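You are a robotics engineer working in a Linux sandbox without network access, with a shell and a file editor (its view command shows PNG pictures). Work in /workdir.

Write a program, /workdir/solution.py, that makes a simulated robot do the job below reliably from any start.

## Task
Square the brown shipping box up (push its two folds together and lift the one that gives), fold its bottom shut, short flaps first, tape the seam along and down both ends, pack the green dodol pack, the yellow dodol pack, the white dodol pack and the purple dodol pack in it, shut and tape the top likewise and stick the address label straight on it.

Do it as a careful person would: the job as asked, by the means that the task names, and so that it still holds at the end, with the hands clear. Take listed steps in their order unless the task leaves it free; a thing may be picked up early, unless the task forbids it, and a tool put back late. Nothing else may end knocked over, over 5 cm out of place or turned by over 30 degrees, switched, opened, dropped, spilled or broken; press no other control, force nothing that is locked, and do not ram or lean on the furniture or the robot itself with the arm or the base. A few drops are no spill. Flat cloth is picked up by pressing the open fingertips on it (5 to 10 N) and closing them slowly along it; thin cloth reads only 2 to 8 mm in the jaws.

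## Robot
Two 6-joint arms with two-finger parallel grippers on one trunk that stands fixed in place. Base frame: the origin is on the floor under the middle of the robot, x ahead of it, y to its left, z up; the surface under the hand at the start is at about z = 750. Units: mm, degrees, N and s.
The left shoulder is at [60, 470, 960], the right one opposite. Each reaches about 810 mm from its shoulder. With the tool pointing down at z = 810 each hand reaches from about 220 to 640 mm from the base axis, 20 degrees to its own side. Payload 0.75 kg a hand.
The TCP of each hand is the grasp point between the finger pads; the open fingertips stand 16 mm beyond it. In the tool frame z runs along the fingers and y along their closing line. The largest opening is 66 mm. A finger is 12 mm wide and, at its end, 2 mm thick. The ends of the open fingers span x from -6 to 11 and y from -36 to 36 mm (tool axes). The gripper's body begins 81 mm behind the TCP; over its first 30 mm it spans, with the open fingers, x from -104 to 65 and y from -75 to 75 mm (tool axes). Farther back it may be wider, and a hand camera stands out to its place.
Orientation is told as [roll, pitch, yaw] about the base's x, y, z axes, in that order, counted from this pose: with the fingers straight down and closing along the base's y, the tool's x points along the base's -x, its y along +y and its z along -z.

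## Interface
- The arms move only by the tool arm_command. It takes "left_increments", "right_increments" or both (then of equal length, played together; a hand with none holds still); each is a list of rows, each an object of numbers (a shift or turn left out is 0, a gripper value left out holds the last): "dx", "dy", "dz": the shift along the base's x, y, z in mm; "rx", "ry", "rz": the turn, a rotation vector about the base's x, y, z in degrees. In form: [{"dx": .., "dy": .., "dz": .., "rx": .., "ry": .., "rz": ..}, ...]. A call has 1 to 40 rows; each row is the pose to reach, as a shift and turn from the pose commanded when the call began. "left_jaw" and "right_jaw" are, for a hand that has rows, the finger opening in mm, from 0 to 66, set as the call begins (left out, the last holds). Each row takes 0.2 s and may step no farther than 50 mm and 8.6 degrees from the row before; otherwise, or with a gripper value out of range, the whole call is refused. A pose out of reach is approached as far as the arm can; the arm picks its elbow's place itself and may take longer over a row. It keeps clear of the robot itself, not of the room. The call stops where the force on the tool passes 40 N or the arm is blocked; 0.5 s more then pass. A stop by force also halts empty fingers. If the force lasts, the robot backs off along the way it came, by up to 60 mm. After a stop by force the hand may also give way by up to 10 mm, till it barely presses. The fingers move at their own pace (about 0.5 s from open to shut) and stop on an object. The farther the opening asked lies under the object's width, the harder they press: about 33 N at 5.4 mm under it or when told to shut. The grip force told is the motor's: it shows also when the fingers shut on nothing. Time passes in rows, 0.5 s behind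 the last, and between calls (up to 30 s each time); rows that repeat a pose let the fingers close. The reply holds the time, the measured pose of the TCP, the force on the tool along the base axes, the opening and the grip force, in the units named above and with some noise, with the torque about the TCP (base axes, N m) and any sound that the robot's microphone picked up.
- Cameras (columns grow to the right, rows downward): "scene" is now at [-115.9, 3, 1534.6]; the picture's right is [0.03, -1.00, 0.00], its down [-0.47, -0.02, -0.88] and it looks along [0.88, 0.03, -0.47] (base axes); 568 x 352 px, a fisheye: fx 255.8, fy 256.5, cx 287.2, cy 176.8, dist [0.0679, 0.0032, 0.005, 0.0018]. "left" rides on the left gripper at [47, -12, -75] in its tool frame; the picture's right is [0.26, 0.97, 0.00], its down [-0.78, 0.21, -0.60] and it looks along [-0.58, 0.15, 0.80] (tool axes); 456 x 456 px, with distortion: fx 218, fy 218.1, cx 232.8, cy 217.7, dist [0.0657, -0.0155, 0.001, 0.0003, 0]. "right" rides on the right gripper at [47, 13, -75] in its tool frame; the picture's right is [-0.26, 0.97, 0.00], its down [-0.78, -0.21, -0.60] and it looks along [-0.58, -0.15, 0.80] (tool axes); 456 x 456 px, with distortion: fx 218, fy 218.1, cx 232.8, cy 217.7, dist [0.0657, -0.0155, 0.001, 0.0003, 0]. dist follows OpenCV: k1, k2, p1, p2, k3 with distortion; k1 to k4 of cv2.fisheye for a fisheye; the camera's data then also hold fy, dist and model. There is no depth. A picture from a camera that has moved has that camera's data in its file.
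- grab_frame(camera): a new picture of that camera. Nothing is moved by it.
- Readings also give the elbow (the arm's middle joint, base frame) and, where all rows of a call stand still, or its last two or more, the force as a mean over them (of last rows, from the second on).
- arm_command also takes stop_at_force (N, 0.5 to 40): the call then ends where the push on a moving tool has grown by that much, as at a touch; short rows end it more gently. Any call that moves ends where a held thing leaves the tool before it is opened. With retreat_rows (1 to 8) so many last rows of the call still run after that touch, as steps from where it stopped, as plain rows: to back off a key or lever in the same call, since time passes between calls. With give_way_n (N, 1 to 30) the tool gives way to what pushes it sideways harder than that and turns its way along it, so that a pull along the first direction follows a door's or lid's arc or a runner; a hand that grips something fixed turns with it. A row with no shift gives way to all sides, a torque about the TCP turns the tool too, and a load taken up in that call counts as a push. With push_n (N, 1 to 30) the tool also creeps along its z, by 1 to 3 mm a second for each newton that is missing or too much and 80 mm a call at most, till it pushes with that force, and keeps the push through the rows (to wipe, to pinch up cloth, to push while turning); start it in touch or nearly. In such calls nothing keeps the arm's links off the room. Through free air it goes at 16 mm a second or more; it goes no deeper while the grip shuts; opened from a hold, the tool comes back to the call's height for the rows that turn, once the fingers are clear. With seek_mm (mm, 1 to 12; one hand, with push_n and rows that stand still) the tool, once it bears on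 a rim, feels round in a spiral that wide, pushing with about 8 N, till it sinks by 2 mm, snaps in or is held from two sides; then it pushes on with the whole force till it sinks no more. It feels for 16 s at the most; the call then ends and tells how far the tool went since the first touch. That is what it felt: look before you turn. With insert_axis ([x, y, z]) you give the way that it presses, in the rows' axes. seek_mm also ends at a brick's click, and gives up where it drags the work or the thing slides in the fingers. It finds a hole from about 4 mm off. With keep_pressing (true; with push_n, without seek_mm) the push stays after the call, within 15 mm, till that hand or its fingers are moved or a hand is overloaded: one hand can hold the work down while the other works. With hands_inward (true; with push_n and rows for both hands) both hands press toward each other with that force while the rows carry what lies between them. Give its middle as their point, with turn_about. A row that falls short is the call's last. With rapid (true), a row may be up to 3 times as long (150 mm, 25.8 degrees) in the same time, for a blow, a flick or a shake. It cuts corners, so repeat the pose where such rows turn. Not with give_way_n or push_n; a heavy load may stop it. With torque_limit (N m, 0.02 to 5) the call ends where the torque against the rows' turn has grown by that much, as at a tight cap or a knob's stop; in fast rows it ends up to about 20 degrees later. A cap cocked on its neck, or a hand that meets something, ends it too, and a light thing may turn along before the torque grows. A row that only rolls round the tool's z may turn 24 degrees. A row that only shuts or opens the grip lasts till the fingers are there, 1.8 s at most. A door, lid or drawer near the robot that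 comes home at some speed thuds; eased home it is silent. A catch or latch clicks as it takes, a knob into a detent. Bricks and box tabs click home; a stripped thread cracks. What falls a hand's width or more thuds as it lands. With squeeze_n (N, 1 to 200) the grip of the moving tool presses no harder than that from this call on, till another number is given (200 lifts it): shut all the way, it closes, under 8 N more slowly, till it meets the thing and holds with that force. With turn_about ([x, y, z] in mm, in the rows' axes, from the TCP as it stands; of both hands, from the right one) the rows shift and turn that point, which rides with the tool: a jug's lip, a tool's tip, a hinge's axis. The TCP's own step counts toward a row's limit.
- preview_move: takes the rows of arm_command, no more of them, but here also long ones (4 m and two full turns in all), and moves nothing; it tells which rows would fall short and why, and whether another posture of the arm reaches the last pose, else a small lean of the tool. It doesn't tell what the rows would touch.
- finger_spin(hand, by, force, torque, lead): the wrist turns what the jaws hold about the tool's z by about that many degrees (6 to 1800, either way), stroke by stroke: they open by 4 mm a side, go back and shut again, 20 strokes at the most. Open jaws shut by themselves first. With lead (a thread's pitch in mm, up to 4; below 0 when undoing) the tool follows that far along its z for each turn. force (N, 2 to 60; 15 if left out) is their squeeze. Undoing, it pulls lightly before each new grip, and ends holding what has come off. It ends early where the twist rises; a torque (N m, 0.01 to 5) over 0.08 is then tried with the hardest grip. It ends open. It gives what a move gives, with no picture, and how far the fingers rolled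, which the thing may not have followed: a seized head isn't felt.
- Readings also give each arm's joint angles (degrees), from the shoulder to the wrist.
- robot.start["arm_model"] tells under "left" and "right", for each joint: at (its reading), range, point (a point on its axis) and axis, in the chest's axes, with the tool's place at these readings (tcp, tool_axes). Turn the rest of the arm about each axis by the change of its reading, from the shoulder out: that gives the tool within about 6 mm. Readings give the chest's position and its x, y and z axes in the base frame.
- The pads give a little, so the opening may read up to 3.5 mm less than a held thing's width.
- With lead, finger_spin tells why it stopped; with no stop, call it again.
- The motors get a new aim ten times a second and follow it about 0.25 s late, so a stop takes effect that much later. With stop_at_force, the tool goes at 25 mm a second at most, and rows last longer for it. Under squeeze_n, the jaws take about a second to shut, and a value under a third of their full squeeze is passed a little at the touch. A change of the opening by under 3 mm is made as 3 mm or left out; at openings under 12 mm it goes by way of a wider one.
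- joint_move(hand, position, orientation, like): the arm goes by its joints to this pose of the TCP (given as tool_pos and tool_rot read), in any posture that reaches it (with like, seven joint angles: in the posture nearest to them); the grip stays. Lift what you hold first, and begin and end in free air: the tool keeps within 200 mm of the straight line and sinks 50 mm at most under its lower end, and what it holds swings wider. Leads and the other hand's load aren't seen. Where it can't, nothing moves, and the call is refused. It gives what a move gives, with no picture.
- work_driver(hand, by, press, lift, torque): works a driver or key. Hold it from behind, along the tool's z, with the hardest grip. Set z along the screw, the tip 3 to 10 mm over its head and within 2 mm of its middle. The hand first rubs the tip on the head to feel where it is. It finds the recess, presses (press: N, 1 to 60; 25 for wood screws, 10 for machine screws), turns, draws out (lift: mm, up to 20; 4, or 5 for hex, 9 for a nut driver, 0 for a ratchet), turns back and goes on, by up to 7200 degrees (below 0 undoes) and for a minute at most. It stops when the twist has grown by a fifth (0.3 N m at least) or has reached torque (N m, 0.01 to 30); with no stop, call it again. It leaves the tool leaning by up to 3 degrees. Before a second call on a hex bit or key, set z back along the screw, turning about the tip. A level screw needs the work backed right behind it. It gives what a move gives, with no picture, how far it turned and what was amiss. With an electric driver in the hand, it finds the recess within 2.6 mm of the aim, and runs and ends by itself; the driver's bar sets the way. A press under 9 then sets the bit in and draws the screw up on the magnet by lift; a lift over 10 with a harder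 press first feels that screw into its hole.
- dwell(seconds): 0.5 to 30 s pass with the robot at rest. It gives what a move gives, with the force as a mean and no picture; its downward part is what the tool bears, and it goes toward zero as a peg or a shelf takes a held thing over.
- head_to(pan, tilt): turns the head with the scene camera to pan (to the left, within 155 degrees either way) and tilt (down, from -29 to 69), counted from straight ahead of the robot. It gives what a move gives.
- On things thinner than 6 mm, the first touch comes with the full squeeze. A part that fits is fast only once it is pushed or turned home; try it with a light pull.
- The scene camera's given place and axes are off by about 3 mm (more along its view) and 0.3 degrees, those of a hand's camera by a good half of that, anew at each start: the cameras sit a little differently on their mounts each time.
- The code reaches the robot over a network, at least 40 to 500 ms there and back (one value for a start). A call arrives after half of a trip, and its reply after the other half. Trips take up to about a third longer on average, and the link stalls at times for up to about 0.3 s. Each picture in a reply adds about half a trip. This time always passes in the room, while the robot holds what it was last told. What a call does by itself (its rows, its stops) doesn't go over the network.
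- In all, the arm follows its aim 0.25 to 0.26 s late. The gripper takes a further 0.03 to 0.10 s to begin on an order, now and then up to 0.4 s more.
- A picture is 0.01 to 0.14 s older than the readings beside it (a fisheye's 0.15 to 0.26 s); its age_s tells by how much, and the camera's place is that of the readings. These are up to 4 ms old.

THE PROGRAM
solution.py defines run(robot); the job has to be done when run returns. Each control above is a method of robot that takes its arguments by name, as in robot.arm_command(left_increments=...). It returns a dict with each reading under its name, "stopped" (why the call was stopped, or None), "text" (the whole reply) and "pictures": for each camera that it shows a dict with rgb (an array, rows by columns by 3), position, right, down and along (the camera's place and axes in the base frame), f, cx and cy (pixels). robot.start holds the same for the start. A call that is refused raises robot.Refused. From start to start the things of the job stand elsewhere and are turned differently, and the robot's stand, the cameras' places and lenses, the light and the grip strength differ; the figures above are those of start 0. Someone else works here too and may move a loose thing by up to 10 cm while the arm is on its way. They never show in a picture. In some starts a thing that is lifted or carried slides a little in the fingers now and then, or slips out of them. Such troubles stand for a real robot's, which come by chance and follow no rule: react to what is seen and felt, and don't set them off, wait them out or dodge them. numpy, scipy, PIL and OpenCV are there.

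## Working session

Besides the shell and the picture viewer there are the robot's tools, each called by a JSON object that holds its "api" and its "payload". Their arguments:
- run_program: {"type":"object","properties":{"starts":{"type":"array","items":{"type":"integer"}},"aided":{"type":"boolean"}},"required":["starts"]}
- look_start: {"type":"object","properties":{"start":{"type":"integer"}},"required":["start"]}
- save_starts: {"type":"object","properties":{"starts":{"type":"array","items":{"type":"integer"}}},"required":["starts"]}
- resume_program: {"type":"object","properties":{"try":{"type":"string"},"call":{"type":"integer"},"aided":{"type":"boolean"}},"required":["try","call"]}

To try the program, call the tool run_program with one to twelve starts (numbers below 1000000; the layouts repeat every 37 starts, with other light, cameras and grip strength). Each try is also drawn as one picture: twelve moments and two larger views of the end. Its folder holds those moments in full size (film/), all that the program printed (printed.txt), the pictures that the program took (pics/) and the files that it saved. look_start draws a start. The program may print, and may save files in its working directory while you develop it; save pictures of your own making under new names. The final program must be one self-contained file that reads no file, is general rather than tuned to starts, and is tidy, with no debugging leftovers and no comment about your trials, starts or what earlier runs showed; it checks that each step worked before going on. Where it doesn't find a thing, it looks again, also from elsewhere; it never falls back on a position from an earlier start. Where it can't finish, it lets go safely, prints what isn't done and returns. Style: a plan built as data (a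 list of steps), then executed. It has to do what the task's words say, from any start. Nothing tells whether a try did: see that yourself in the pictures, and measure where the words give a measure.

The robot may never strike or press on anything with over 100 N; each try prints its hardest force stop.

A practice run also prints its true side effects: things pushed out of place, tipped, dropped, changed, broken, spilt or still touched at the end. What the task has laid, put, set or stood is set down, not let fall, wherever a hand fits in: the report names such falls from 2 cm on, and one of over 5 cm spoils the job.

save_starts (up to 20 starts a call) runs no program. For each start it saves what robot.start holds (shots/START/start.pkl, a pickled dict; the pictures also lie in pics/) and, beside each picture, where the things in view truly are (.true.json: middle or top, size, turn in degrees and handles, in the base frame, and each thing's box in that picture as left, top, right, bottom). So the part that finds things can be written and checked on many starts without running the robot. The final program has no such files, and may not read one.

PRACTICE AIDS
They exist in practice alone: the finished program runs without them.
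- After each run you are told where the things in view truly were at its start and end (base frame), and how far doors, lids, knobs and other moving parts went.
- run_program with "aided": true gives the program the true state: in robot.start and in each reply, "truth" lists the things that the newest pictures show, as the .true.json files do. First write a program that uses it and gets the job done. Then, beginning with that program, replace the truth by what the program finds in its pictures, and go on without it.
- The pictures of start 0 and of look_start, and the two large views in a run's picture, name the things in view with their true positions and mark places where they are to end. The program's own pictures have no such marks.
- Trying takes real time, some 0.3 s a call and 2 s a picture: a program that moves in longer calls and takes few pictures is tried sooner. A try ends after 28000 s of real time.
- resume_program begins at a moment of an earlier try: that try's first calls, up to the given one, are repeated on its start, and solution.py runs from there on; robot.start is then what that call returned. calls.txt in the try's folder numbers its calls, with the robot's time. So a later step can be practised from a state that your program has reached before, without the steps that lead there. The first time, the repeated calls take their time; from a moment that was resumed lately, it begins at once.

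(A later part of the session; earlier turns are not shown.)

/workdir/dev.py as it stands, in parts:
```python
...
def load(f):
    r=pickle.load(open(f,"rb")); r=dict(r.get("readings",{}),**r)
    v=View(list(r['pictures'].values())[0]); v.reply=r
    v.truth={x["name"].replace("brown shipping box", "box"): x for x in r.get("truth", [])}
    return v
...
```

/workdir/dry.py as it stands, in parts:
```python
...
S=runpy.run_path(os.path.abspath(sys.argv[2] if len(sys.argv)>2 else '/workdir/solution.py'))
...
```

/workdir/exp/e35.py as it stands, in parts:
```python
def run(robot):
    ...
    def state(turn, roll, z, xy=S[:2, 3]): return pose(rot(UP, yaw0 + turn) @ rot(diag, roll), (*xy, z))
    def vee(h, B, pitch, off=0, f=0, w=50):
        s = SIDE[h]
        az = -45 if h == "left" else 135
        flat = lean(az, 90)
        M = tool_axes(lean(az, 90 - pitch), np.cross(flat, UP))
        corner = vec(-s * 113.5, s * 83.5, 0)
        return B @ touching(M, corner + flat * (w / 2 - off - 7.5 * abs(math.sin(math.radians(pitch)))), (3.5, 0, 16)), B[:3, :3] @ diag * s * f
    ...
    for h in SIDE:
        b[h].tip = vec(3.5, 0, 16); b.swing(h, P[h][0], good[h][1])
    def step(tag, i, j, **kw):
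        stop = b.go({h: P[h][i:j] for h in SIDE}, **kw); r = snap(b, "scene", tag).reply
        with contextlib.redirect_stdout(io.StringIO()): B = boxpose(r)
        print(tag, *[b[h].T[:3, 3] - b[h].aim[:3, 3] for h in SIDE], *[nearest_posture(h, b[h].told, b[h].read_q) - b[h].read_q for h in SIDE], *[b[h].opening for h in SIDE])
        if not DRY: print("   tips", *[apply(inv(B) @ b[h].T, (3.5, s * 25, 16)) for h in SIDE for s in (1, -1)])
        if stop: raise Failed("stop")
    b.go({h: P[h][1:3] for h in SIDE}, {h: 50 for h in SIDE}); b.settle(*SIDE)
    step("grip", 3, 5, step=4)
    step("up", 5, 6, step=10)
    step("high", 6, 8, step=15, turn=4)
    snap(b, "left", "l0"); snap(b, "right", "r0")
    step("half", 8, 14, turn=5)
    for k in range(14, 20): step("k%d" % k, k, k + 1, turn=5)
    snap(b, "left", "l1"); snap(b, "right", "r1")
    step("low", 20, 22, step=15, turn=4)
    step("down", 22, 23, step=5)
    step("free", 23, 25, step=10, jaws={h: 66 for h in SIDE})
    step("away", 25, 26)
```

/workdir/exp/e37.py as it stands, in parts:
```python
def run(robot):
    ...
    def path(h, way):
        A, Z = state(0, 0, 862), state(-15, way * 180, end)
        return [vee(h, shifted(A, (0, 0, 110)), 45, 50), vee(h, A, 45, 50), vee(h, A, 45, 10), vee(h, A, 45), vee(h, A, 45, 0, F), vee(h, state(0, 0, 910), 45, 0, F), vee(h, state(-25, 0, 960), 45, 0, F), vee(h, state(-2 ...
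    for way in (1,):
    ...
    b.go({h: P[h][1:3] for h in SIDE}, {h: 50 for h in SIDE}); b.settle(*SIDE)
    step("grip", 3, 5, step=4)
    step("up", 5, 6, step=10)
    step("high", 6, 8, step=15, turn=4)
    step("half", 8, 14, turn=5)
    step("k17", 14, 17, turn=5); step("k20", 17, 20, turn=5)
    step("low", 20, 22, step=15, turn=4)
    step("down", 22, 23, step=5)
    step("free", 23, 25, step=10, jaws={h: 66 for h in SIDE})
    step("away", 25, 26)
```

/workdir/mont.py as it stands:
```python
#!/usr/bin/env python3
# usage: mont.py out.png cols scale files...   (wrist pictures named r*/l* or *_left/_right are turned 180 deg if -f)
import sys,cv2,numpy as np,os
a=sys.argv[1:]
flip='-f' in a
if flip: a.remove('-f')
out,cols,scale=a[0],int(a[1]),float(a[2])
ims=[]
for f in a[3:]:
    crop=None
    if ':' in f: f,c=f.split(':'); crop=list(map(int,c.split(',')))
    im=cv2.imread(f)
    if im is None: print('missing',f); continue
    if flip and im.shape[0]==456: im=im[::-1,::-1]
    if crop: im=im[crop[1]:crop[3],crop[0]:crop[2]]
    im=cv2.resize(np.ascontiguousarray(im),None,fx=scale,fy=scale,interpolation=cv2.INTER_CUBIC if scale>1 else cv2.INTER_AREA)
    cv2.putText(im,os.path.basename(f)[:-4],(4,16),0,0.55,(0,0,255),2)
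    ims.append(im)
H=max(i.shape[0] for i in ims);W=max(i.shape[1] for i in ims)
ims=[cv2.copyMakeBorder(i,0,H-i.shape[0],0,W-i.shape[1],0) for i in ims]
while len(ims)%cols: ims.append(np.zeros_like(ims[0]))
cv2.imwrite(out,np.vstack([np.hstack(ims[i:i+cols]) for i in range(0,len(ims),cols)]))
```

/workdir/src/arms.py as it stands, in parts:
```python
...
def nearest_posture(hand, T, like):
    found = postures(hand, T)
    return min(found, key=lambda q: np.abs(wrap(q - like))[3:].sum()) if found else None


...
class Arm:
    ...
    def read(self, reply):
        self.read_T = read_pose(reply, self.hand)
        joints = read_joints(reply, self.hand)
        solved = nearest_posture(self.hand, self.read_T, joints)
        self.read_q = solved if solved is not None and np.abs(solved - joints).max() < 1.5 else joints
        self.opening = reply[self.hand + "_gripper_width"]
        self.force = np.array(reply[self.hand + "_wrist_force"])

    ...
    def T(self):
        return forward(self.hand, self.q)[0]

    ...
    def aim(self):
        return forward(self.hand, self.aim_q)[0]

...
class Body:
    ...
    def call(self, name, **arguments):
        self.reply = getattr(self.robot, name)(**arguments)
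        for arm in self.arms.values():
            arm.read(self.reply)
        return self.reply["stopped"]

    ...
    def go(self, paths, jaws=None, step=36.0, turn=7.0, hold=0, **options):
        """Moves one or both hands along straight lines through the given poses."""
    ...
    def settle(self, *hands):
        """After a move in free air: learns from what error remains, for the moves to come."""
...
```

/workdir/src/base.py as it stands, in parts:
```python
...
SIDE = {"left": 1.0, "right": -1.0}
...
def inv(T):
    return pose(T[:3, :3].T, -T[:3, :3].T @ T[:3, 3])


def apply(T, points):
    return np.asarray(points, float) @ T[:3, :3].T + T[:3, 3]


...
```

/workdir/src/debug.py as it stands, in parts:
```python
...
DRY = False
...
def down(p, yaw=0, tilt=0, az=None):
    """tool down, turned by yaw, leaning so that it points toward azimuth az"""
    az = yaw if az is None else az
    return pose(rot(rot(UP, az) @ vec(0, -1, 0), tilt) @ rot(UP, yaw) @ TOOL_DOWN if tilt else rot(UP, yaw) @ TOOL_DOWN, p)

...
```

```bash
cd /workdir
python3 - <<'EOF'
s=open('exp/e35.py').read()
head=s[:s.index('    b.go({h: P[h][1:3]')]
head=head.replace('''print(tag, *[b[h].T[:3, 3] - b[h].aim[:3, 3] for h in SIDE], *[nearest_posture(h, b[h].told, b[h].read_q) - b[h].read_q for h in SIDE], *[b[h].opening for h in SIDE])
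        if not DRY: print("   tips", *[apply(inv(B) @ b[h].T, (3.5, s * 25, 16)) for h in SIDE for s in (1, -1)])''','''print(tag, "t%.0f" % b.reply["time_s"], *[apply(inv(B) @ b[h].T, (3.5, 0, 16)) for h in SIDE], *["%.1f" % math.degrees(math.asin(abs((inv(B) @ b[h].T)[0, 1]))) for h in SIDE])''')
head=head.replace("def step(tag, i, j, **kw):\n        stop = b.go({h: P[h][i:j] for h in SIDE}, **kw)","def step(tag, i, j=None, **kw):\n        stop = b.go({h: P[h][i:j] if j else [vee(h, s, p, 0, F) for s, p in i] for h in SIDE}, **kw)")
body='''    b.go({h: P[h][1:3] for h in SIDE}, {h: 50 for h in SIDE}); b.settle(*SIDE)
    step("grip", 3, 5, step=4)
    step("up", [(state(0, 0, 1000), 45)], step=15)
    b.call("dwell", seconds=30)
    step("wait", [(state(0, 0, 1000), 45)], step=15)
    step("shuttle", [(state(0, 0, 1000, S[:2, 3] + (d, 0)), 45) for d in (-60, 60, -60, 60, -60, 60, 0)], step=20)
    step("updown", [(state(0, 0, z), 45) for z in (930, 1000, 930, 1000, 930, 1000)], step=15)
    step("yaw", [(state(a, 0, 1000), 45) for a in (-28, 0, -28, 0, -28)], turn=4)
    step("pitch", [(state(-28, 0, 1000), p) for p in (0, 45, 0, 45, 0)], turn=4)
    step("roll", [(state(-28, a, 1000), 0) for a in (30, 60, 90, 60, 30, 0, 30, 60, 90)], turn=5)
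    step("roll2", [(state(-28, a, 1000), 0) for a in (120, 150, 180)], turn=5)
'''
open('exp/e38.py','w').write(head+body)
EOF
./mk.sh src/base.py src/cam.py src/boxmodel.py src/arms.py src/debug.py exp/e38.py; python3 dry.py runs/040_start26/s0.pkl | tail -2
```

```text
built
roll2 t822 [ -60.5  -84.5 -123. ] [  29.8   96.2 -141.2] 58.5 53.2
dry ok, t 822.2000000000002
```

{"api": "resume_program", "payload": {"try": "036_start26", "call": 236, "aided": true}}

```text
start 26: the program crashed; ended at 777 s after 17 calls; force stops 0; side effects: none; picture: runs/047_start26/film.png
truly, at the start (base frame, mm): brown shipping box middle [440.0, -97.0, 752.0], turned -90.0 degrees; green dodol pack middle [346.0, 207.0, 768.0], turned -170.0 degrees; brown shipping box inside top [398.0, -97.0, 833.0], turned -90.0 degrees; yellow dodol pack middle [330.0, 98.0, 768.0], turned 0.0 degrees; white dodol pack middle [467.0, 196.0, 768.0], turned -100.0 degrees; purple dodol pack middle [448.0, 98.0, 768.0], turned 6.0 degrees; address label middle [563.0, 158.0, 825.0], turned -90.0 degrees; brown shipping box left bottom flap middle [355.0, -67.0, 758.0], turned to 0.0 degrees (shut 90.0, open 0.0); brown shipping box front bottom flap middle [351.0, -97.0, 752.0], turned to 0.0 degrees (shut 90.0, open 0.0); brown shipping box left wall middle [440.0, -67.0, 758.0], turned to 2.0 degrees (shut 90.0, open 0.0); brown shipping box back bottom flap middle [351.0, -257.0, 761.0], turned to 0.0 degrees (shut 90.0, open 0.0); brown shipping box back wall middle [440.0, -257.0, 761.0], turned to 178.0 degrees (shut 90.0, open 0.0); brown shipping box left top flap middle [525.0, -67.0, 758.0], turned to 0.0 degrees (shut 90.0, open 0.0); brown shipping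 box front top flap middle [529.0, -97.0, 752.0], turned to 0.0 degrees (shut 90.0, open 0.0); brown shipping box back top flap middle [529.0, -257.0, 761.0], turned to 0.0 degrees (shut 90.0, open 0.0); label feeder middle [601.0, 158.0, 787.0], turned -90.0 degrees
truly, at the end (base frame, mm): brown shipping box middle [409.0, 24.0, 1015.0], turned 160.0 degrees; green dodol pack middle [346.0, 207.0, 768.0], turned -170.0 degrees; brown shipping box inside top [380.0, -53.0, 1056.0], turned 160.0 degrees; yellow dodol pack middle [330.0, 98.0, 768.0], turned 0.0 degrees; white dodol pack middle [467.0, 196.0, 768.0], turned -100.0 degrees; purple dodol pack middle [449.0, 111.0, 768.0], turned 2.0 degrees; address label middle [563.0, 158.0, 825.0], turned -90.0 degrees; brown shipping box left wall middle [484.0, -91.0, 1015.0], turned to 89.4 degrees (shut 90.0, open 0.0); brown shipping box right wall middle [275.0, -13.0, 1014.0], turned to 89.4 degrees (shut 90.0, open 0.0); brown shipping box left bottom flap middle [446.0, -77.0, 1055.0], turned to 96.1 degrees (shut 90.0, open 0.0); brown shipping box right bottom flap middle [312.0, -28.0, 1055.0], turned to 94.4 degrees (shut 90.0, open 0.0); brown shipping box back wall middle [350.0, -129.0, 1013.0], turned to 90.6 degrees (shut 90.0, open 0.0); brown shipping box left top flap middle [485.0, -90.0, 930.0], turned to -0.0 degrees (shut 90.0, open 0.0); brown shipping box right top flap middle [276.0, -12.0, 929.0], turned to 0.0 degrees (shut 90.0, open 0.0); brown shipping box front bottom flap middle [394.0, -14.0, 1063.0], turned to 90.5 degrees (shut 90.0, open 0.0); brown shipping box back bottom flap middle [364.0, -91.0, 1062.0], turned to 90.5 degrees (shut 90.0, open 0.0)
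truly, parts that move: brown shipping box left bottom flap turns from 90 (shut) to 0 (open) degrees: 0 at the start, 0 to 96.1 on the way, 96.1 at the end; brown shipping box front bottom flap turns from 90 (shut) to 0 (open) degrees: 0 at the start, 0 to 90.5 on the way, 90.5 at the end; brown shipping box left wall turns from 90 (shut) to 0 (open) degrees: 2 at the start, 2 to 90.1 on the way, 89.4 at the end; brown shipping box back bottom flap turns from 90 (shut) to 0 (open) degrees: 0 at the start, 0 to 90.6 on the way, 90.5 at the end; brown shipping box back wall turns from 90 (shut) to 0 (open) degrees: 178 at the start, 89.9 to 178 on the way, 90.6 at the end; brown shipping box left top flap turns from 90 (shut) to 0 (open) degrees: 0 at the start, 0 to 0 on the way, -0 at the end; brown shipping box front top flap turns from 90 (shut) to 0 (open) degrees: 0 at the start, 0 to 0.3 on the way, 0.1 at the end; brown shipping box back top flap turns from 90 (shut) to 0 (open) degrees: 0 at the start, 0 to 0.9 on the way, 0.9 at the end
box at [398.  -54.5 879. ] x [0.92, -0.39, 0.0] z [0.0, 0.0, -1.0] n 9 err 0.2
left option 0 score 17 [ 49.7  -4.  122.1  35.7  22.2 133.3] [ 44.3  -4.1 119.8  36.2  25.9 -48.8] min|q5| 11
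right option 0 score 21 [14.3 30.2 72.7 44.6 86.3 75.4] [  13.2   24.    80.6   44.    87.4 -108.2] min|q5| 54
grip t734 [-96.  -68.5  18.2] [97.8 69.2 15.9] 47.3 47.7
up t738 [-96.2 -67.4  19.7] [97.8 68.5 16.6] 47.6 46.4
wait t770 [-95.4 -67.7  18.5] [97.5 67.9 15.8] 47.9 46.5
stopped: stopped in row 7 (left hand): the held thing left the tool; the commanded pose is now the measured one
shuttle t776 [-96.3 -69.4  18. ] [97.9 67.6 15.3] 49.3 46.7
Traceback (most recent call last):
  File "solution.py", line 671, in run
    step("shuttle", [(state(0, 0, 1000, S[:2, 3] + (d, 0)), 45) for d in (-60, 60, -60, 60, -60, 60, 0)], step=20)
    ~~~~^^^^^^^^^^^^^^^^^^^^^^^^^^^^^^^^^^^^^^^^^^^^^^^^^^^^^^^^^^^^^^^^^^^^^^^^^^^^^^^^^^^^^^^^^^^^^^^^^^^^^^^^^^
  File "solution.py", line 665, in step
    if stop: raise Failed("stop")
             ^^^^^^^^^^^^^^^^^^^^
<run_path>.Failed: stop
```

```bash
cd /workdir
python3 - <<'EOF'
s=open('exp/e37.py').read()
s=s.replace("F = 14","F = 9").replace("w=50","w=66").replace("{h: 50 for h in SIDE}","{h: 66 for h in SIDE}").replace("s * 25, 16","s * 33, 16").replace("45, 50)","45, 55)").replace("-45, 45)","-45, 55)").replace("-45, 60)","-45, 70)")
open('exp/e39.py','w').write(s)
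EOF
./mk.sh src/base.py src/cam.py src/boxmodel.py src/arms.py src/debug.py exp/e39.py; python3 dry.py runs/040_start26/s0.pkl | tail -1
```

```text
built
dry ok, t 761.9000000000001
```

{"api": "resume_program", "payload": {"try": "036_start26", "call": 236, "aided": true}}

```text
start 26: the program crashed; ended at 765 s after 24 calls; force stops 1, the hardest at 47 N; side effects: order is still touched; order right is still touched; order back is still touched; order left is still touched; picture: runs/048_start26/film.png
truly, at the start (base frame, mm): brown shipping box middle [440.0, -97.0, 752.0], turned -90.0 degrees; green dodol pack middle [346.0, 207.0, 768.0], turned -170.0 degrees; brown shipping box inside top [398.0, -97.0, 833.0], turned -90.0 degrees; yellow dodol pack middle [330.0, 98.0, 768.0], turned 0.0 degrees; white dodol pack middle [467.0, 196.0, 768.0], turned -100.0 degrees; purple dodol pack middle [448.0, 98.0, 768.0], turned 6.0 degrees; address label middle [563.0, 158.0, 825.0], turned -90.0 degrees; brown shipping box left bottom flap middle [355.0, -67.0, 758.0], turned to 0.0 degrees (shut 90.0, open 0.0); brown shipping box front bottom flap middle [351.0, -97.0, 752.0], turned to 0.0 degrees (shut 90.0, open 0.0); brown shipping box left wall middle [440.0, -67.0, 758.0], turned to 2.0 degrees (shut 90.0, open 0.0); brown shipping box back bottom flap middle [351.0, -257.0, 761.0], turned to 0.0 degrees (shut 90.0, open 0.0); brown shipping box back wall middle [440.0, -257.0, 761.0], turned to 178.0 degrees (shut 90.0, open 0.0); brown shipping box left top flap middle [525.0, -67.0, 758.0], turned to 0.0 degrees (shut 90.0, open 0.0); brown shipping box front top flap middle [529.0, -97.0, 752.0], turned to 0.0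 degrees (shut 90.0, open 0.0); brown shipping box back top flap middle [529.0, -257.0, 761.0], turned to 0.0 degrees (shut 90.0, open 0.0); label feeder middle [601.0, 158.0, 787.0], turned -90.0 degrees
truly, at the end (base frame, mm): brown shipping box middle [320.0, -20.0, 828.0], turned 66.0 degrees; green dodol pack middle [346.0, 207.0, 768.0], turned -170.0 degrees; yellow dodol pack middle [328.0, 98.0, 768.0], turned 1.0 degrees; white dodol pack middle [467.0, 196.0, 768.0], turned -100.0 degrees; purple dodol pack middle [449.0, 111.0, 768.0], turned 2.0 degrees; address label middle [563.0, 158.0, 825.0], turned -90.0 degrees; brown shipping box right wall middle [441.0, 50.0, 827.0], turned to 88.9 degrees (shut 90.0, open 0.0); brown shipping box left wall middle [349.0, -153.0, 809.0], turned to 88.9 degrees (shut 90.0, open 0.0); brown shipping box left top flap middle [356.0, -164.0, 893.0], turned to -0.0 degrees (shut 90.0, open 0.0); brown shipping box right top flap middle [447.0, 39.0, 911.0], turned to 0.0 degrees (shut 90.0, open 0.0); brown shipping box right bottom flap middle [421.0, 18.0, 783.0], turned to 93.8 degrees (shut 90.0, open 0.0); brown shipping box back wall middle [470.0, -83.0, 808.0], turned to 91.1 degrees (shut 90.0, open 0.0); brown shipping box back top flap middle [476.0, -94.0, 896.0], turned to 1.0 degrees (shut 90.0, open 0.0); brown shipping box front top flap middle [327.0, -32.0, 916.0], turned to -0.0 degrees (shut 90.0, open 0.0); brown shipping box front bottom flap middle [353.0, -30.0, 776.0], turned to 90.5 degrees (shut 90.0, open 0.0); brown shipping box back bottom flap middle [429.0, -61.0, 766.0], turned to 90.5 degrees (shut 90.0, open 0.0)
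truly, parts that move: brown shipping box left bottom flap turns from 90 (shut) to 0 (open) degrees: 0 at the start, 0 to 94.5 on the way, 93.9 at the end; brown shipping box front bottom flap turns from 90 (shut) to 0 (open) degrees: 0 at the start, 0 to 90.5 on the way, 90.5 at the end; brown shipping box left wall turns from 90 (shut) to 0 (open) degrees: 2 at the start, 2 to 90.1 on the way, 88.9 at the end; brown shipping box back bottom flap turns from 90 (shut) to 0 (open) degrees: 0 at the start, 0 to 90.6 on the way, 90.5 at the end; brown shipping box back wall turns from 90 (shut) to 0 (open) degrees: 178 at the start, 89.9 to 178 on the way, 91.1 at the end; brown shipping box left top flap turns from 90 (shut) to 0 (open) degrees: 0 at the start, 0 to 0 on the way, -0 at the end; brown shipping box front top flap turns from 90 (shut) to 0 (open) degrees: 0 at the start, 0 to 0.3 on the way, -0 at the end; brown shipping box back top flap turns from 90 (shut) to 0 (open) degrees: 0 at the start, 0 to 1 on the way, 1 at the end
-1.0] n 9 err 0.2
left option 0 score 17 [ 49.9  -3.5 121.5  35.4  22.2 133.7] [ 44.1  -4.4 120.2  36.4  25.9 -49.1] min|q5| 11
right option 0 score 21 [14.7 30.1 72.9 44.7 86.  75.6] [  12.9   24.1   80.5   43.9   87.6 -108.3] min|q5| 53
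grip [-0.6 -2.2 -0.6] [-1.   3.   0.2] [ 0.  -0.5 -1.1  1.2 -0.1 -1.4] [ 4.4 -2.1 -0.2  1.1  0.9 -1. ] 66.0 66.0
   tips [-114.7  -40.3   17.5] [-67.4 -86.3  17.8] [116.7  40.3  17. ] [68.4 85.3 16.6]
up [-5.9 -0.7 -4. ] [-3.1  7.2  1.5] [-0.1 -2.5 -1.9 -0.6 -0.6 -0.2] [ 3.6 -2.5 -0.5  1.8  1.1 -1.3] 66.0 66.0
   tips [-115.5  -40.6   17.5] [-67.3 -85.7  18. ] [116.1  40.3  17.5] [68.  85.4 18.3]
high [-8.3 -2.6 -3.1] [-2.8  1.7 -1.3] [ 1.9 -0.1 -0.3  1.2  0.2 -0.6] [ 2.7  0.1 -0.   0.3  0.8 -0.1] 66.0 66.0
   tips [-111.7  -39.2   18. ] [-62.1 -82.7  18.3] [112.8  37.7  19.5] [64.3 82.4 19.9]
half [-5.  -0.8 -6. ] [-3.8  4.   1.1] [ 2.7 -2.4 -0.2  1.5  0.1 -0.6] [ 2.3  0.  -1.  -0.1  0.5 -0.3] 66.0 66.0
   tips [-111.6  -38.6   19.1] [-62.2 -82.4  19.2] [113.5  36.3  21.7] [64.9 81.  22. ]
k17 [-2.6 -0.1 -6.1] [-5.2  4.5 -0.1] [ 2.7 -2.4 -0.3  0.5  0.6 -0.1] [ 2.2 -0.4 -1.1 -0.   0.1 -0.1] 66.0 66.0
   tips [-112.1  -37.5   18.4] [-63.1 -81.7  18.8] [112.7  38.   22.3] [63.5 82.1 22.2]
k20 [-2.1  0.3 -2.6] [-6.1  4.8  0.2] [ 2.7 -0.  -0.4 -0.5  0.8  0.2] [ 2.1 -2.1 -0.9  0.8 -0.5 -0.7] 66.0 66.0
   tips [-111.9  -37.4   18.7] [-63.3 -82.   18.7] [111.9  39.   23.1] [62.6 82.9 23.2]
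low [ 1.6  0.  13.3] [-6.   4.6 -2.2] [ 1.9  1.4 -0.   0.5  0.2 -0.3] [ 3.1 -0.4 -0.9  1.9  0.7 -0.5] 66.0 66.0
   tips [-115.6  -40.4   18.9] [-66.4 -84.4  18.5] [114.7  44.4  27.2] [64.6 87.4 26.7]
stopped: stopped in row 5 (left hand): the force on the tool passed its limit at 47 N (the readings are from after the stop); the commanded pose is now the measured one
down [-0.   0.9 -0.7] [-0.1 -0.3 -0.2] [ 0.1 -1.3 -0.2  2.1  0.1 -2. ] [ 0.  -1.5 -0.2  0.5 -0.  -0.1] 66.0 65.7
   tips [-115.1  -41.4   14.8] [-65.6 -84.9  13.3] [115.1  44.9  23.7] [64.6 87.4 25.3]
Traceback (most recent call last):
  File "solution.py", line 674, in run
    step("down", 22, 23, step=5)
    ~~~~^^^^^^^^^^^^^^^^^^^^^^^^
  File "solution.py", line 666, in step
    if stop: raise Failed("stop")
             ^^^^^^^^^^^^^^^^^^^^
<run_path>.Failed: stop
```

```bash
cd /workdir; ls runs/048_start26/film; python3 - <<'EOF'
import cv2
a=cv2.imread('/workdir/runs/048_start26/film.png'); print(a.shape)
h=a.shape[0]
b=a[int(h*0.55):]
cv2.imwrite('/workdir/v/m.png',b)
EOF
```

```text
00_720s.png
01_721s.png
02_723s.png
03_734s.png
04_736s.png
05_742s.png
06_748s.png
07_751s.png
08_755s.png
09_760s.png
10_764s.png
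11_765s.png
(1000, 1280, 3)
```

View /workdir/v/m.png

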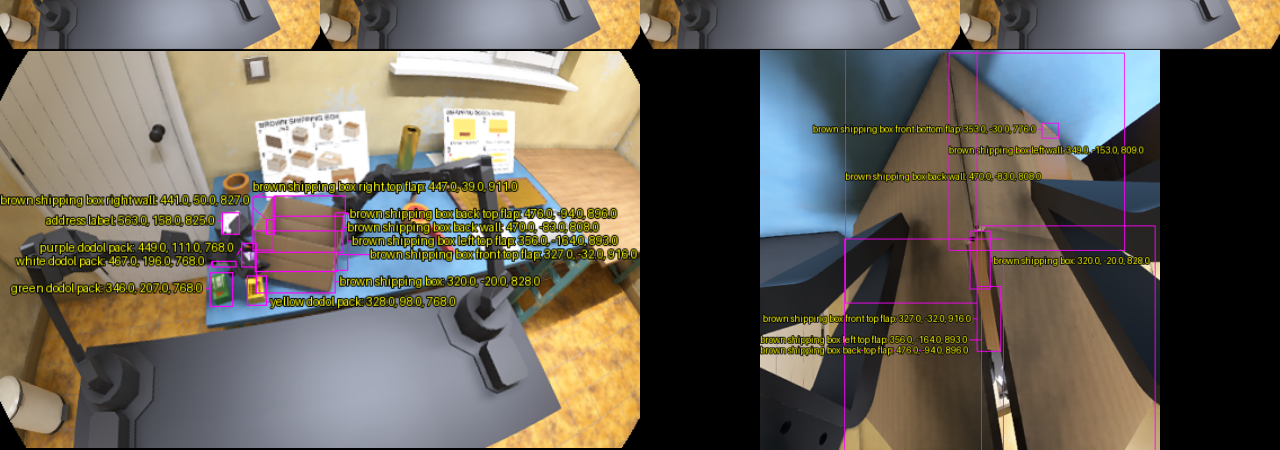

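```bash
cd /workdir
cat exp/layouts.py | head -50; python3 exp/layouts.py | tail -40; ls v; python3 -c "
import json
for x in json.load(open('/workdir/shots/26/pics/000_scene.true.json')): print({k:v for k,v in x.items() if k!='box'}) if 'flap' not in x['name'] and 'wall' not in x['name'] else None
"; cat runs/048_start26/calls.txt | tail -14
```

```text
import json,glob,numpy as np,cv2,math
def things(s):
    d={}
    for f in glob.glob(f'/workdir/shots/{s}/pics/*.true.json'):
        t=json.load(open(f))
        for x in (t if isinstance(t,list) else t['things']): d[x['name']]=x
    return d
if __name__=="__main__":
  ims=[]
  for s in range(37):
    d=things(s); im=np.full((220,380,3),255,np.uint8)
    def P(x,y): return (int(190-(y+100)/3),int(220-(x-150)/3))
    def rect(c,sz,yaw,col):
        a=math.radians(yaw);u=np.array([math.cos(a),math.sin(a)]);v=np.array([-u[1],u[0]])
        cv2.polylines(im,[np.array([P(*(np.array(c[:2])+i*u*sz[0]/2+j*v*sz[1]/2)) for i,j in((-1,-1),(1,-1),(1,1),(-1,1))])],True,col,1)
    for sy in (470,-470):
        cv2.circle(im,P(60,sy),596//3,(200,200,200),1);cv2.circle(im,P(60,sy),739//3,(220,220,160),1)
    line=f'{s:2d}'
    for n,x in d.items():
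        if 'pack' in n: rect(x['centre'],x['size'],x['yaw'],(0,150,0))
        if 'feeder' in n or 'label' in n: rect(x['centre'],x['size'],x['yaw'],(0,0,0))
        if 'gun' in n: rect(x['centre'],(306,125),x['yaw'],(0,0,255))
    x=d['brown shipping box inside'];a=math.radians(x['yaw']);c=np.array(x['top'][:2])+80*np.array([math.cos(a),math.sin(a)])+42*np.array([-math.sin(a),math.cos(a)])
    rect(c,(380,258),x['yaw'],(0,100,180))
    pk=np.array([v['centre'][:2] for n,v in d.items() if 'pack' in n])
    print(s,'box',c.round(),x['yaw'],'packs x',pk[:,0].min(),pk[:,0].max(),'y',pk[:,1].min(),pk[:,1].max(),len(pk),'label',d.get('address label',{}).get('centre'),'gun',d.get('red tape gun',{}).get('centre'),d.get('red tape gun',{}).get('yaw'))
    cv2.putText(im,str(s),(2,14),0,0.5,(0,0,0),1); cv2.line(im,P(300,470),P(300,-700),(230,230,230)); cv2.line(im,P(150,0),P(800,0),(230,230,230)); cv2.rectangle(im,(0,0),(379,219),(0,0,0))
    ims.append(im)
  while len(ims)%5: ims.append(ims[0]*0)
  cv2.imwrite('/workdir/v/a.png',np.vstack([np.hstack(ims[i:i+5]) for i in range(0,len(ims),5)]))
0 box [ 422. -262.] -73.0 packs x 355.0 519.0 y 51.0 162.0 4 label [643.0, 88.0, 825.0] gun None None
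1 box [ 434. -176.] -102.0 packs x 357.0 478.0 y 116.0 235.0 4 label [629.0, 223.0, 825.0] gun None None
2 box [ 440. -278.] -90.0 packs x 297.0 474.0 y -30.0 119.0 4 label [563.0, 57.0, 825.0] gun None None
3 box [ 490. -177.] -90.0 packs x 380.0 506.0 y 98.0 193.0 4 label [613.0, 158.0, 825.0] gun None None
4 box [ 490. -177.] -90.0 packs x 345.0 504.0 y 98.0 219.0 4 label [613.0, 158.0, 825.0] gun None None
5 box [ 440. -178.] -90.0 packs x 301.0 479.0 y 53.0 192.0 4 label [563.0, 157.0, 825.0] gun None None
6 box [ 456. -292.] -121.0 packs x 367.0 526.0 y 13.0 156.0 4 label [641.0, 118.0, 825.0] gun [530.0, -559.0, 779.0] -2.0
7 box [ 430. -160.] -77.0 packs x 367.0 562.0 y 120.0 252.0 4 label [663.0, 189.0, 825.0] gun None None
8 box [ 504. -153.] -67.0 packs x 409.0 540.0 y 128.0 267.0 4 label [643.0, 184.0, 825.0] gun None None
9 box [ 444. -295.] -93.0 packs x 345.0 498.0 y 13.0 144.0 4 label [600.0, 83.0, 825.0] gun None None
10 box [ 499. -247.] -107.0 packs x 367.0 525.0 y 23.0 133.0 4 label [669.0, 103.0, 825.0] gun None None
11 box [ 490. -277.] -90.0 packs x 328.0 498.0 y -37.0 111.0 4 label [613.0, 58.0, 825.0] gun None None
12 box [ 440. -206.] -98.0 packs x 293.0 584.0 y 51.0 187.0 4 label [573.0, 181.0, 825.0] gun None None
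13 box [ 478. -185.] -58.0 packs x 305.0 434.0 y 74.0 205.0 4 label [549.0, 139.0, 825.0] gun None None
14 box [ 494. -243.] -112.0 packs x 388.0 524.0 y 14.0 151.0 4 label [657.0, 94.0, 825.0] gun None None
15 box [ 496. -171.] -82.0 packs x 312.0 480.0 y 88.0 198.0 4 label [616.0, 117.0, 825.0] gun None None
16 box [ 483. -157.] -95.0 packs x 331.0 515.0 y 26.0 188.0 4 label [636.0, 154.0, 825.0] gun None None
17 box [ 440. -128.] -90.0 packs x 316.0 474.0 y 147.0 262.0 4 label [563.0, 207.0, 825.0] gun None None
18 box [ 490. -226.] -114.0 packs x 380.0 498.0 y 48.0 142.0 4 label [613.0, 107.0, 825.0] gun None None
19 box [ 473. -186.] -72.0 packs x 356.0 579.0 y 93.0 193.0 4 label [669.0, 146.0, 825.0] gun None None
20 box [439. -89.] -85.0 packs x 311.0 472.0 y 173.0 299.0 4 label [576.0, 194.0, 825.0] gun None None
21 box [448. -50.] -81.0 packs x 302.0 447.0 y 165.0 300.0 4 label [587.0, 253.0, 825.0] gun None None
22 box [ 383. -105.] -87.0 packs x 331.0 487.0 y 138.0 249.0 4 label [577.0, 103.0, 825.0] gun None None
23 box [ 471. -350.] -113.0 packs x 351.0 537.0 y -77.0 68.0 4 label [629.0, -71.0, 825.0] gun None None
24 box [ 491. -243.] -118.0 packs x 360.0 501.0 y 10.0 146.0 4 label [662.0, 115.0, 825.0] gun None None
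25 box [ 397. -258.] -81.0 packs x 383.0 510.0 y 23.0 133.0 4 label [639.0, 90.0, 825.0] gun None None
26 box [ 440. -177.] -90.0 packs x 330.0 467.0 y 98.0 207.0 4 label [563.0, 158.0, 825.0] gun None None
27 box [ 501. -185.] -97.0 packs x 311.0 522.0 y 19.0 179.0 4 label [616.0, 136.0, 825.0] gun None None
28 box [ 517. -208.] -91.0 packs x 353.0 524.0 y 90.0 210.0 4 label [676.0, 116.0, 825.0] gun None None
29 box [ 490. -128.] -90.0 packs x 352.0 565.0 y 101.0 242.0 4 label [613.0, 207.0, 825.0] gun None None
30 box [ 450. -219.] -65.0 packs x 291.0 495.0 y 61.0 175.0 4 label [622.0, 124.0, 825.0] gun None None
31 box [ 508. -259.] -109.0 packs x 347.0 483.0 y 30.0 147.0 4 label [639.0, 77.0, 825.0] gun None None
32 box [452. -87.] -87.0 packs x 312.0 458.0 y 148.0 264.0 4 label [563.0, 208.0, 825.0] gun None None
33 box [ 448. -190.] -111.0 packs x 273.0 458.0 y 23.0 206.0 4 label [599.0, 127.0, 825.0] gun None None
34 box [ 446. -222.] -76.0 packs x 325.0 499.0 y 76.0 188.0 4 label [619.0, 115.0, 825.0] gun None None
35 box [ 453. -133.] -81.0 packs x 352.0 552.0 y 136.0 252.0 4 label [632.0, 127.0, 825.0] gun None None
36 box [ 483. -318.] -105.0 packs x 309.0 475.0 y -30.0 97.0 4 label [569.0, -19.0, 825.0] gun [519.0, -615.0, 779.0] 11.0
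a.png
b.png
c.png
m.png
n.png
247 741.4 s arm_command
248 741.7 s grab_frame
249 747.2 s arm_command
250 747.6 s grab_frame
251 750.9 s arm_command
252 751.3 s grab_frame
253 754.3 s arm_command
254 754.6 s grab_frame
255 759.3 s arm_command
256 759.6 s grab_frame
257 761.7 s arm_command
258 762.8 s joint_move
259 764.1 s joint_move
260 764.5 s grab_frameTraceback (most recent call last):
  File "<string>", line 3, in <module>
    for x in json.load(open('/workdir/shots/26/pics/000_scene.true.json')): print({k:v for k,v in x.items() if k!='box'}) if 'flap' not in x['name'] and 'wall' not in x['name'] else None
                                                                                                                                           ~^^^^^^^^
TypeError: string indices must be integers, not 'str'
```

View /workdir/v/a.png

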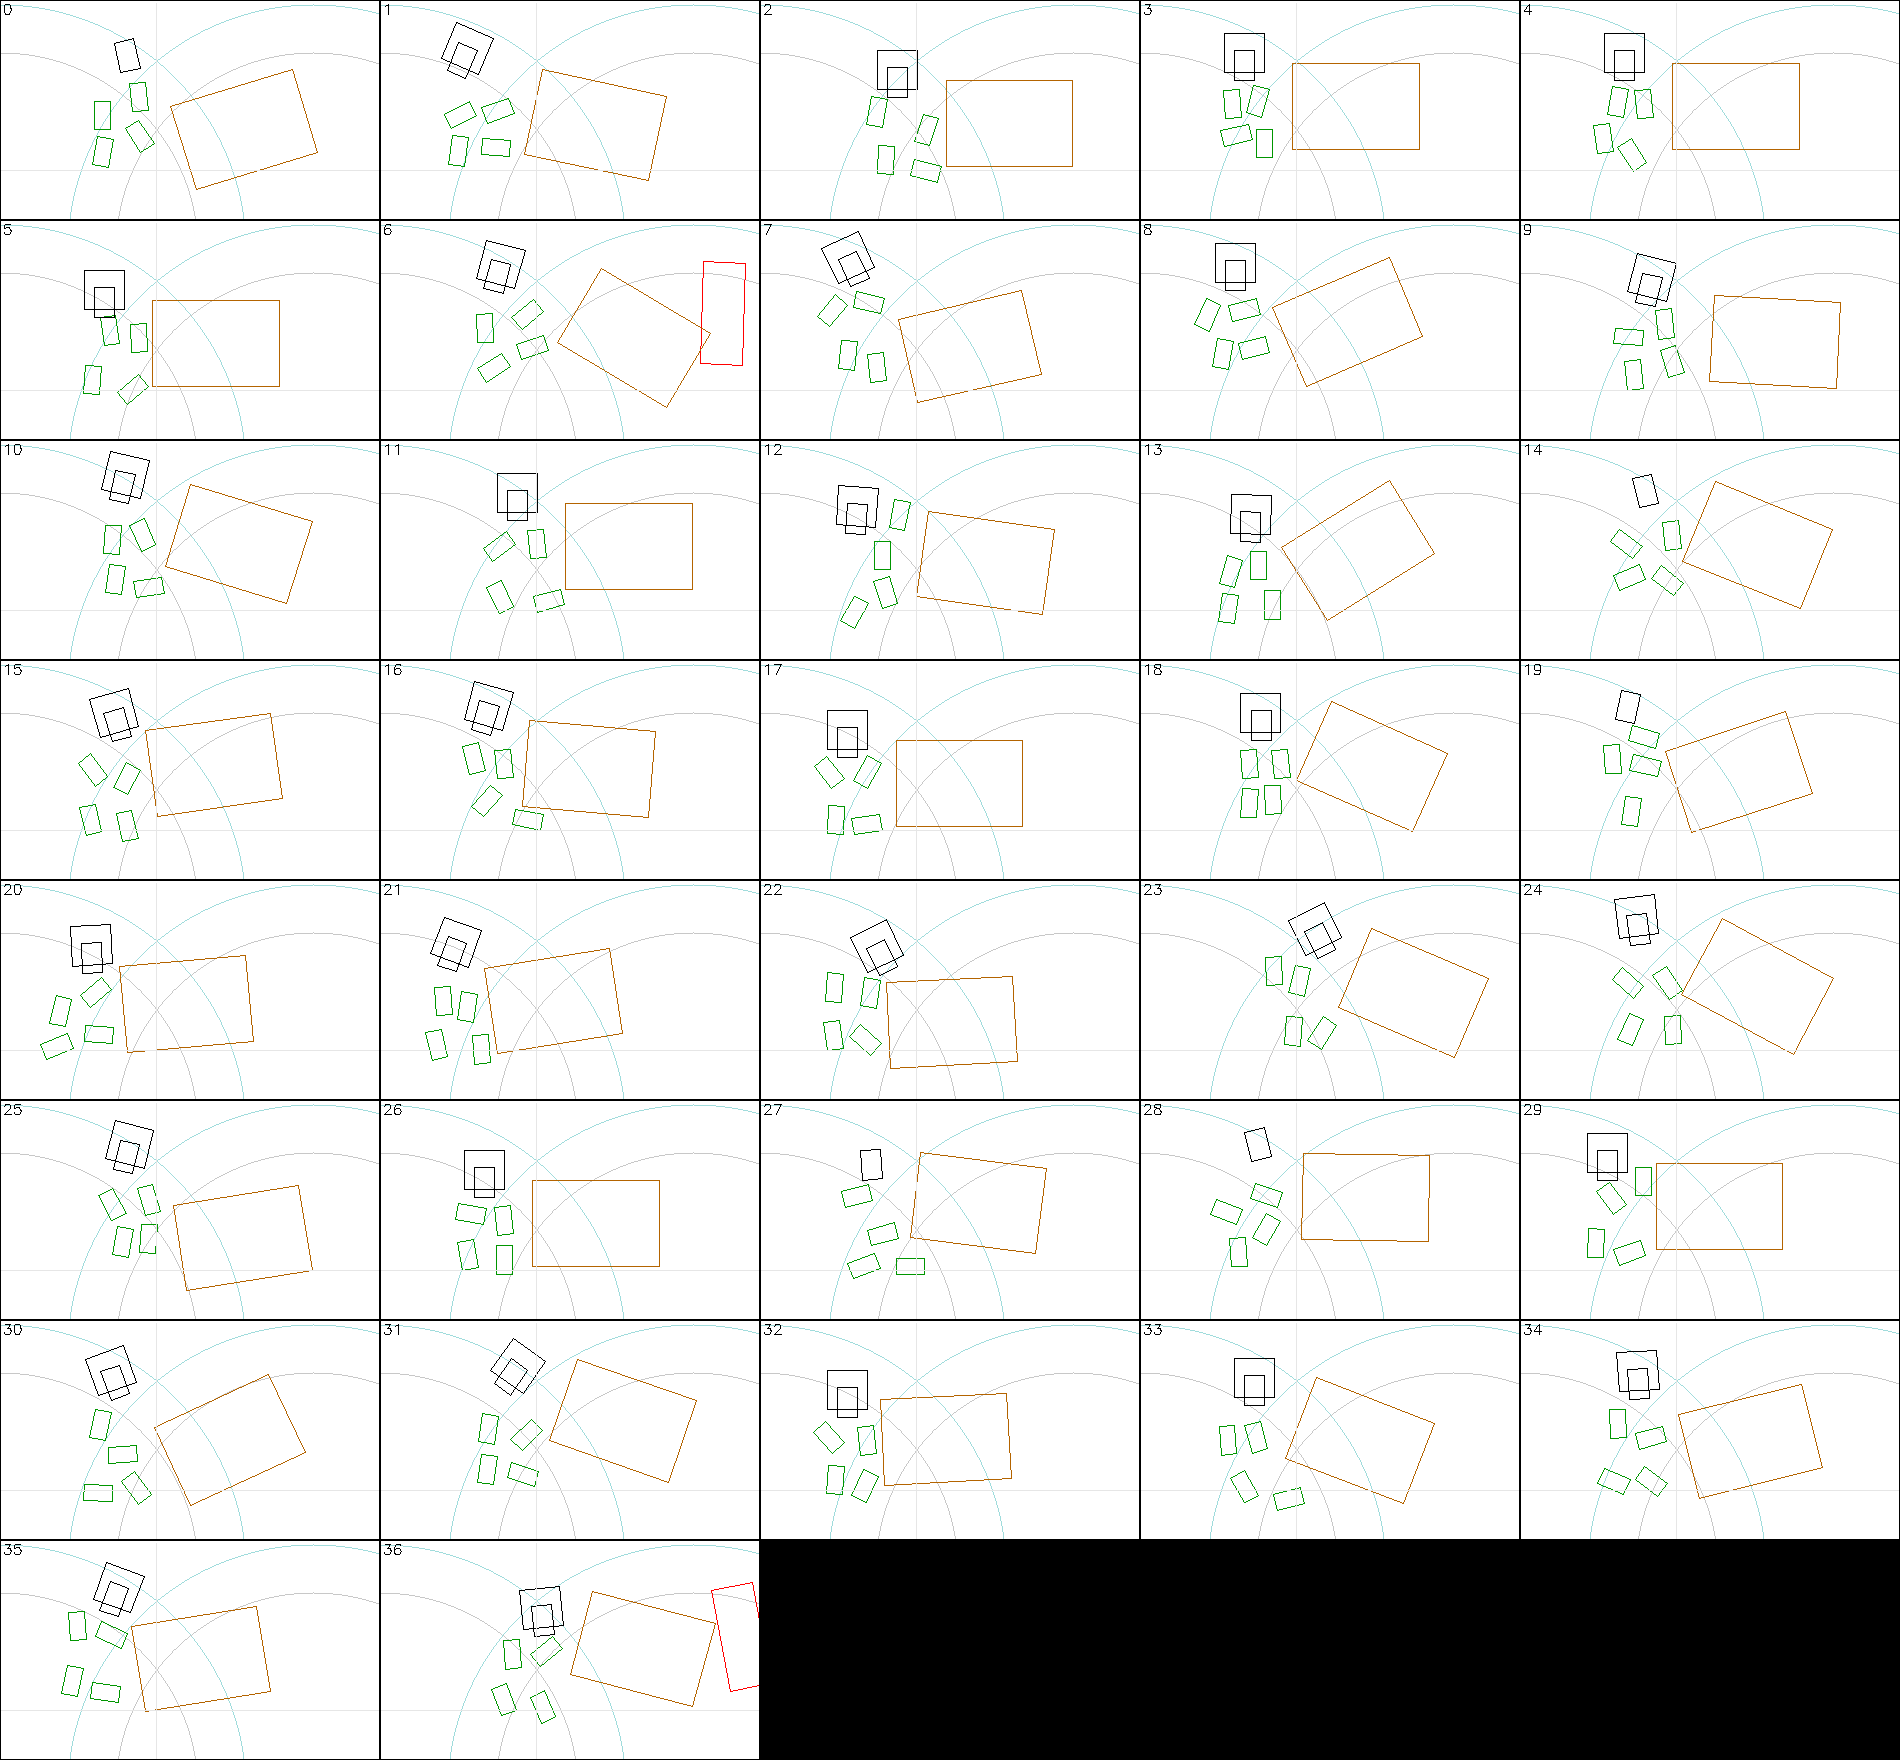

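```bash
cd /workdir; python3 mont.py v/m.png 3 1 shots/{23,36,21,13,8,22}/pics/000_scene.png:100,100,500,352
```

```text
(no output)
```

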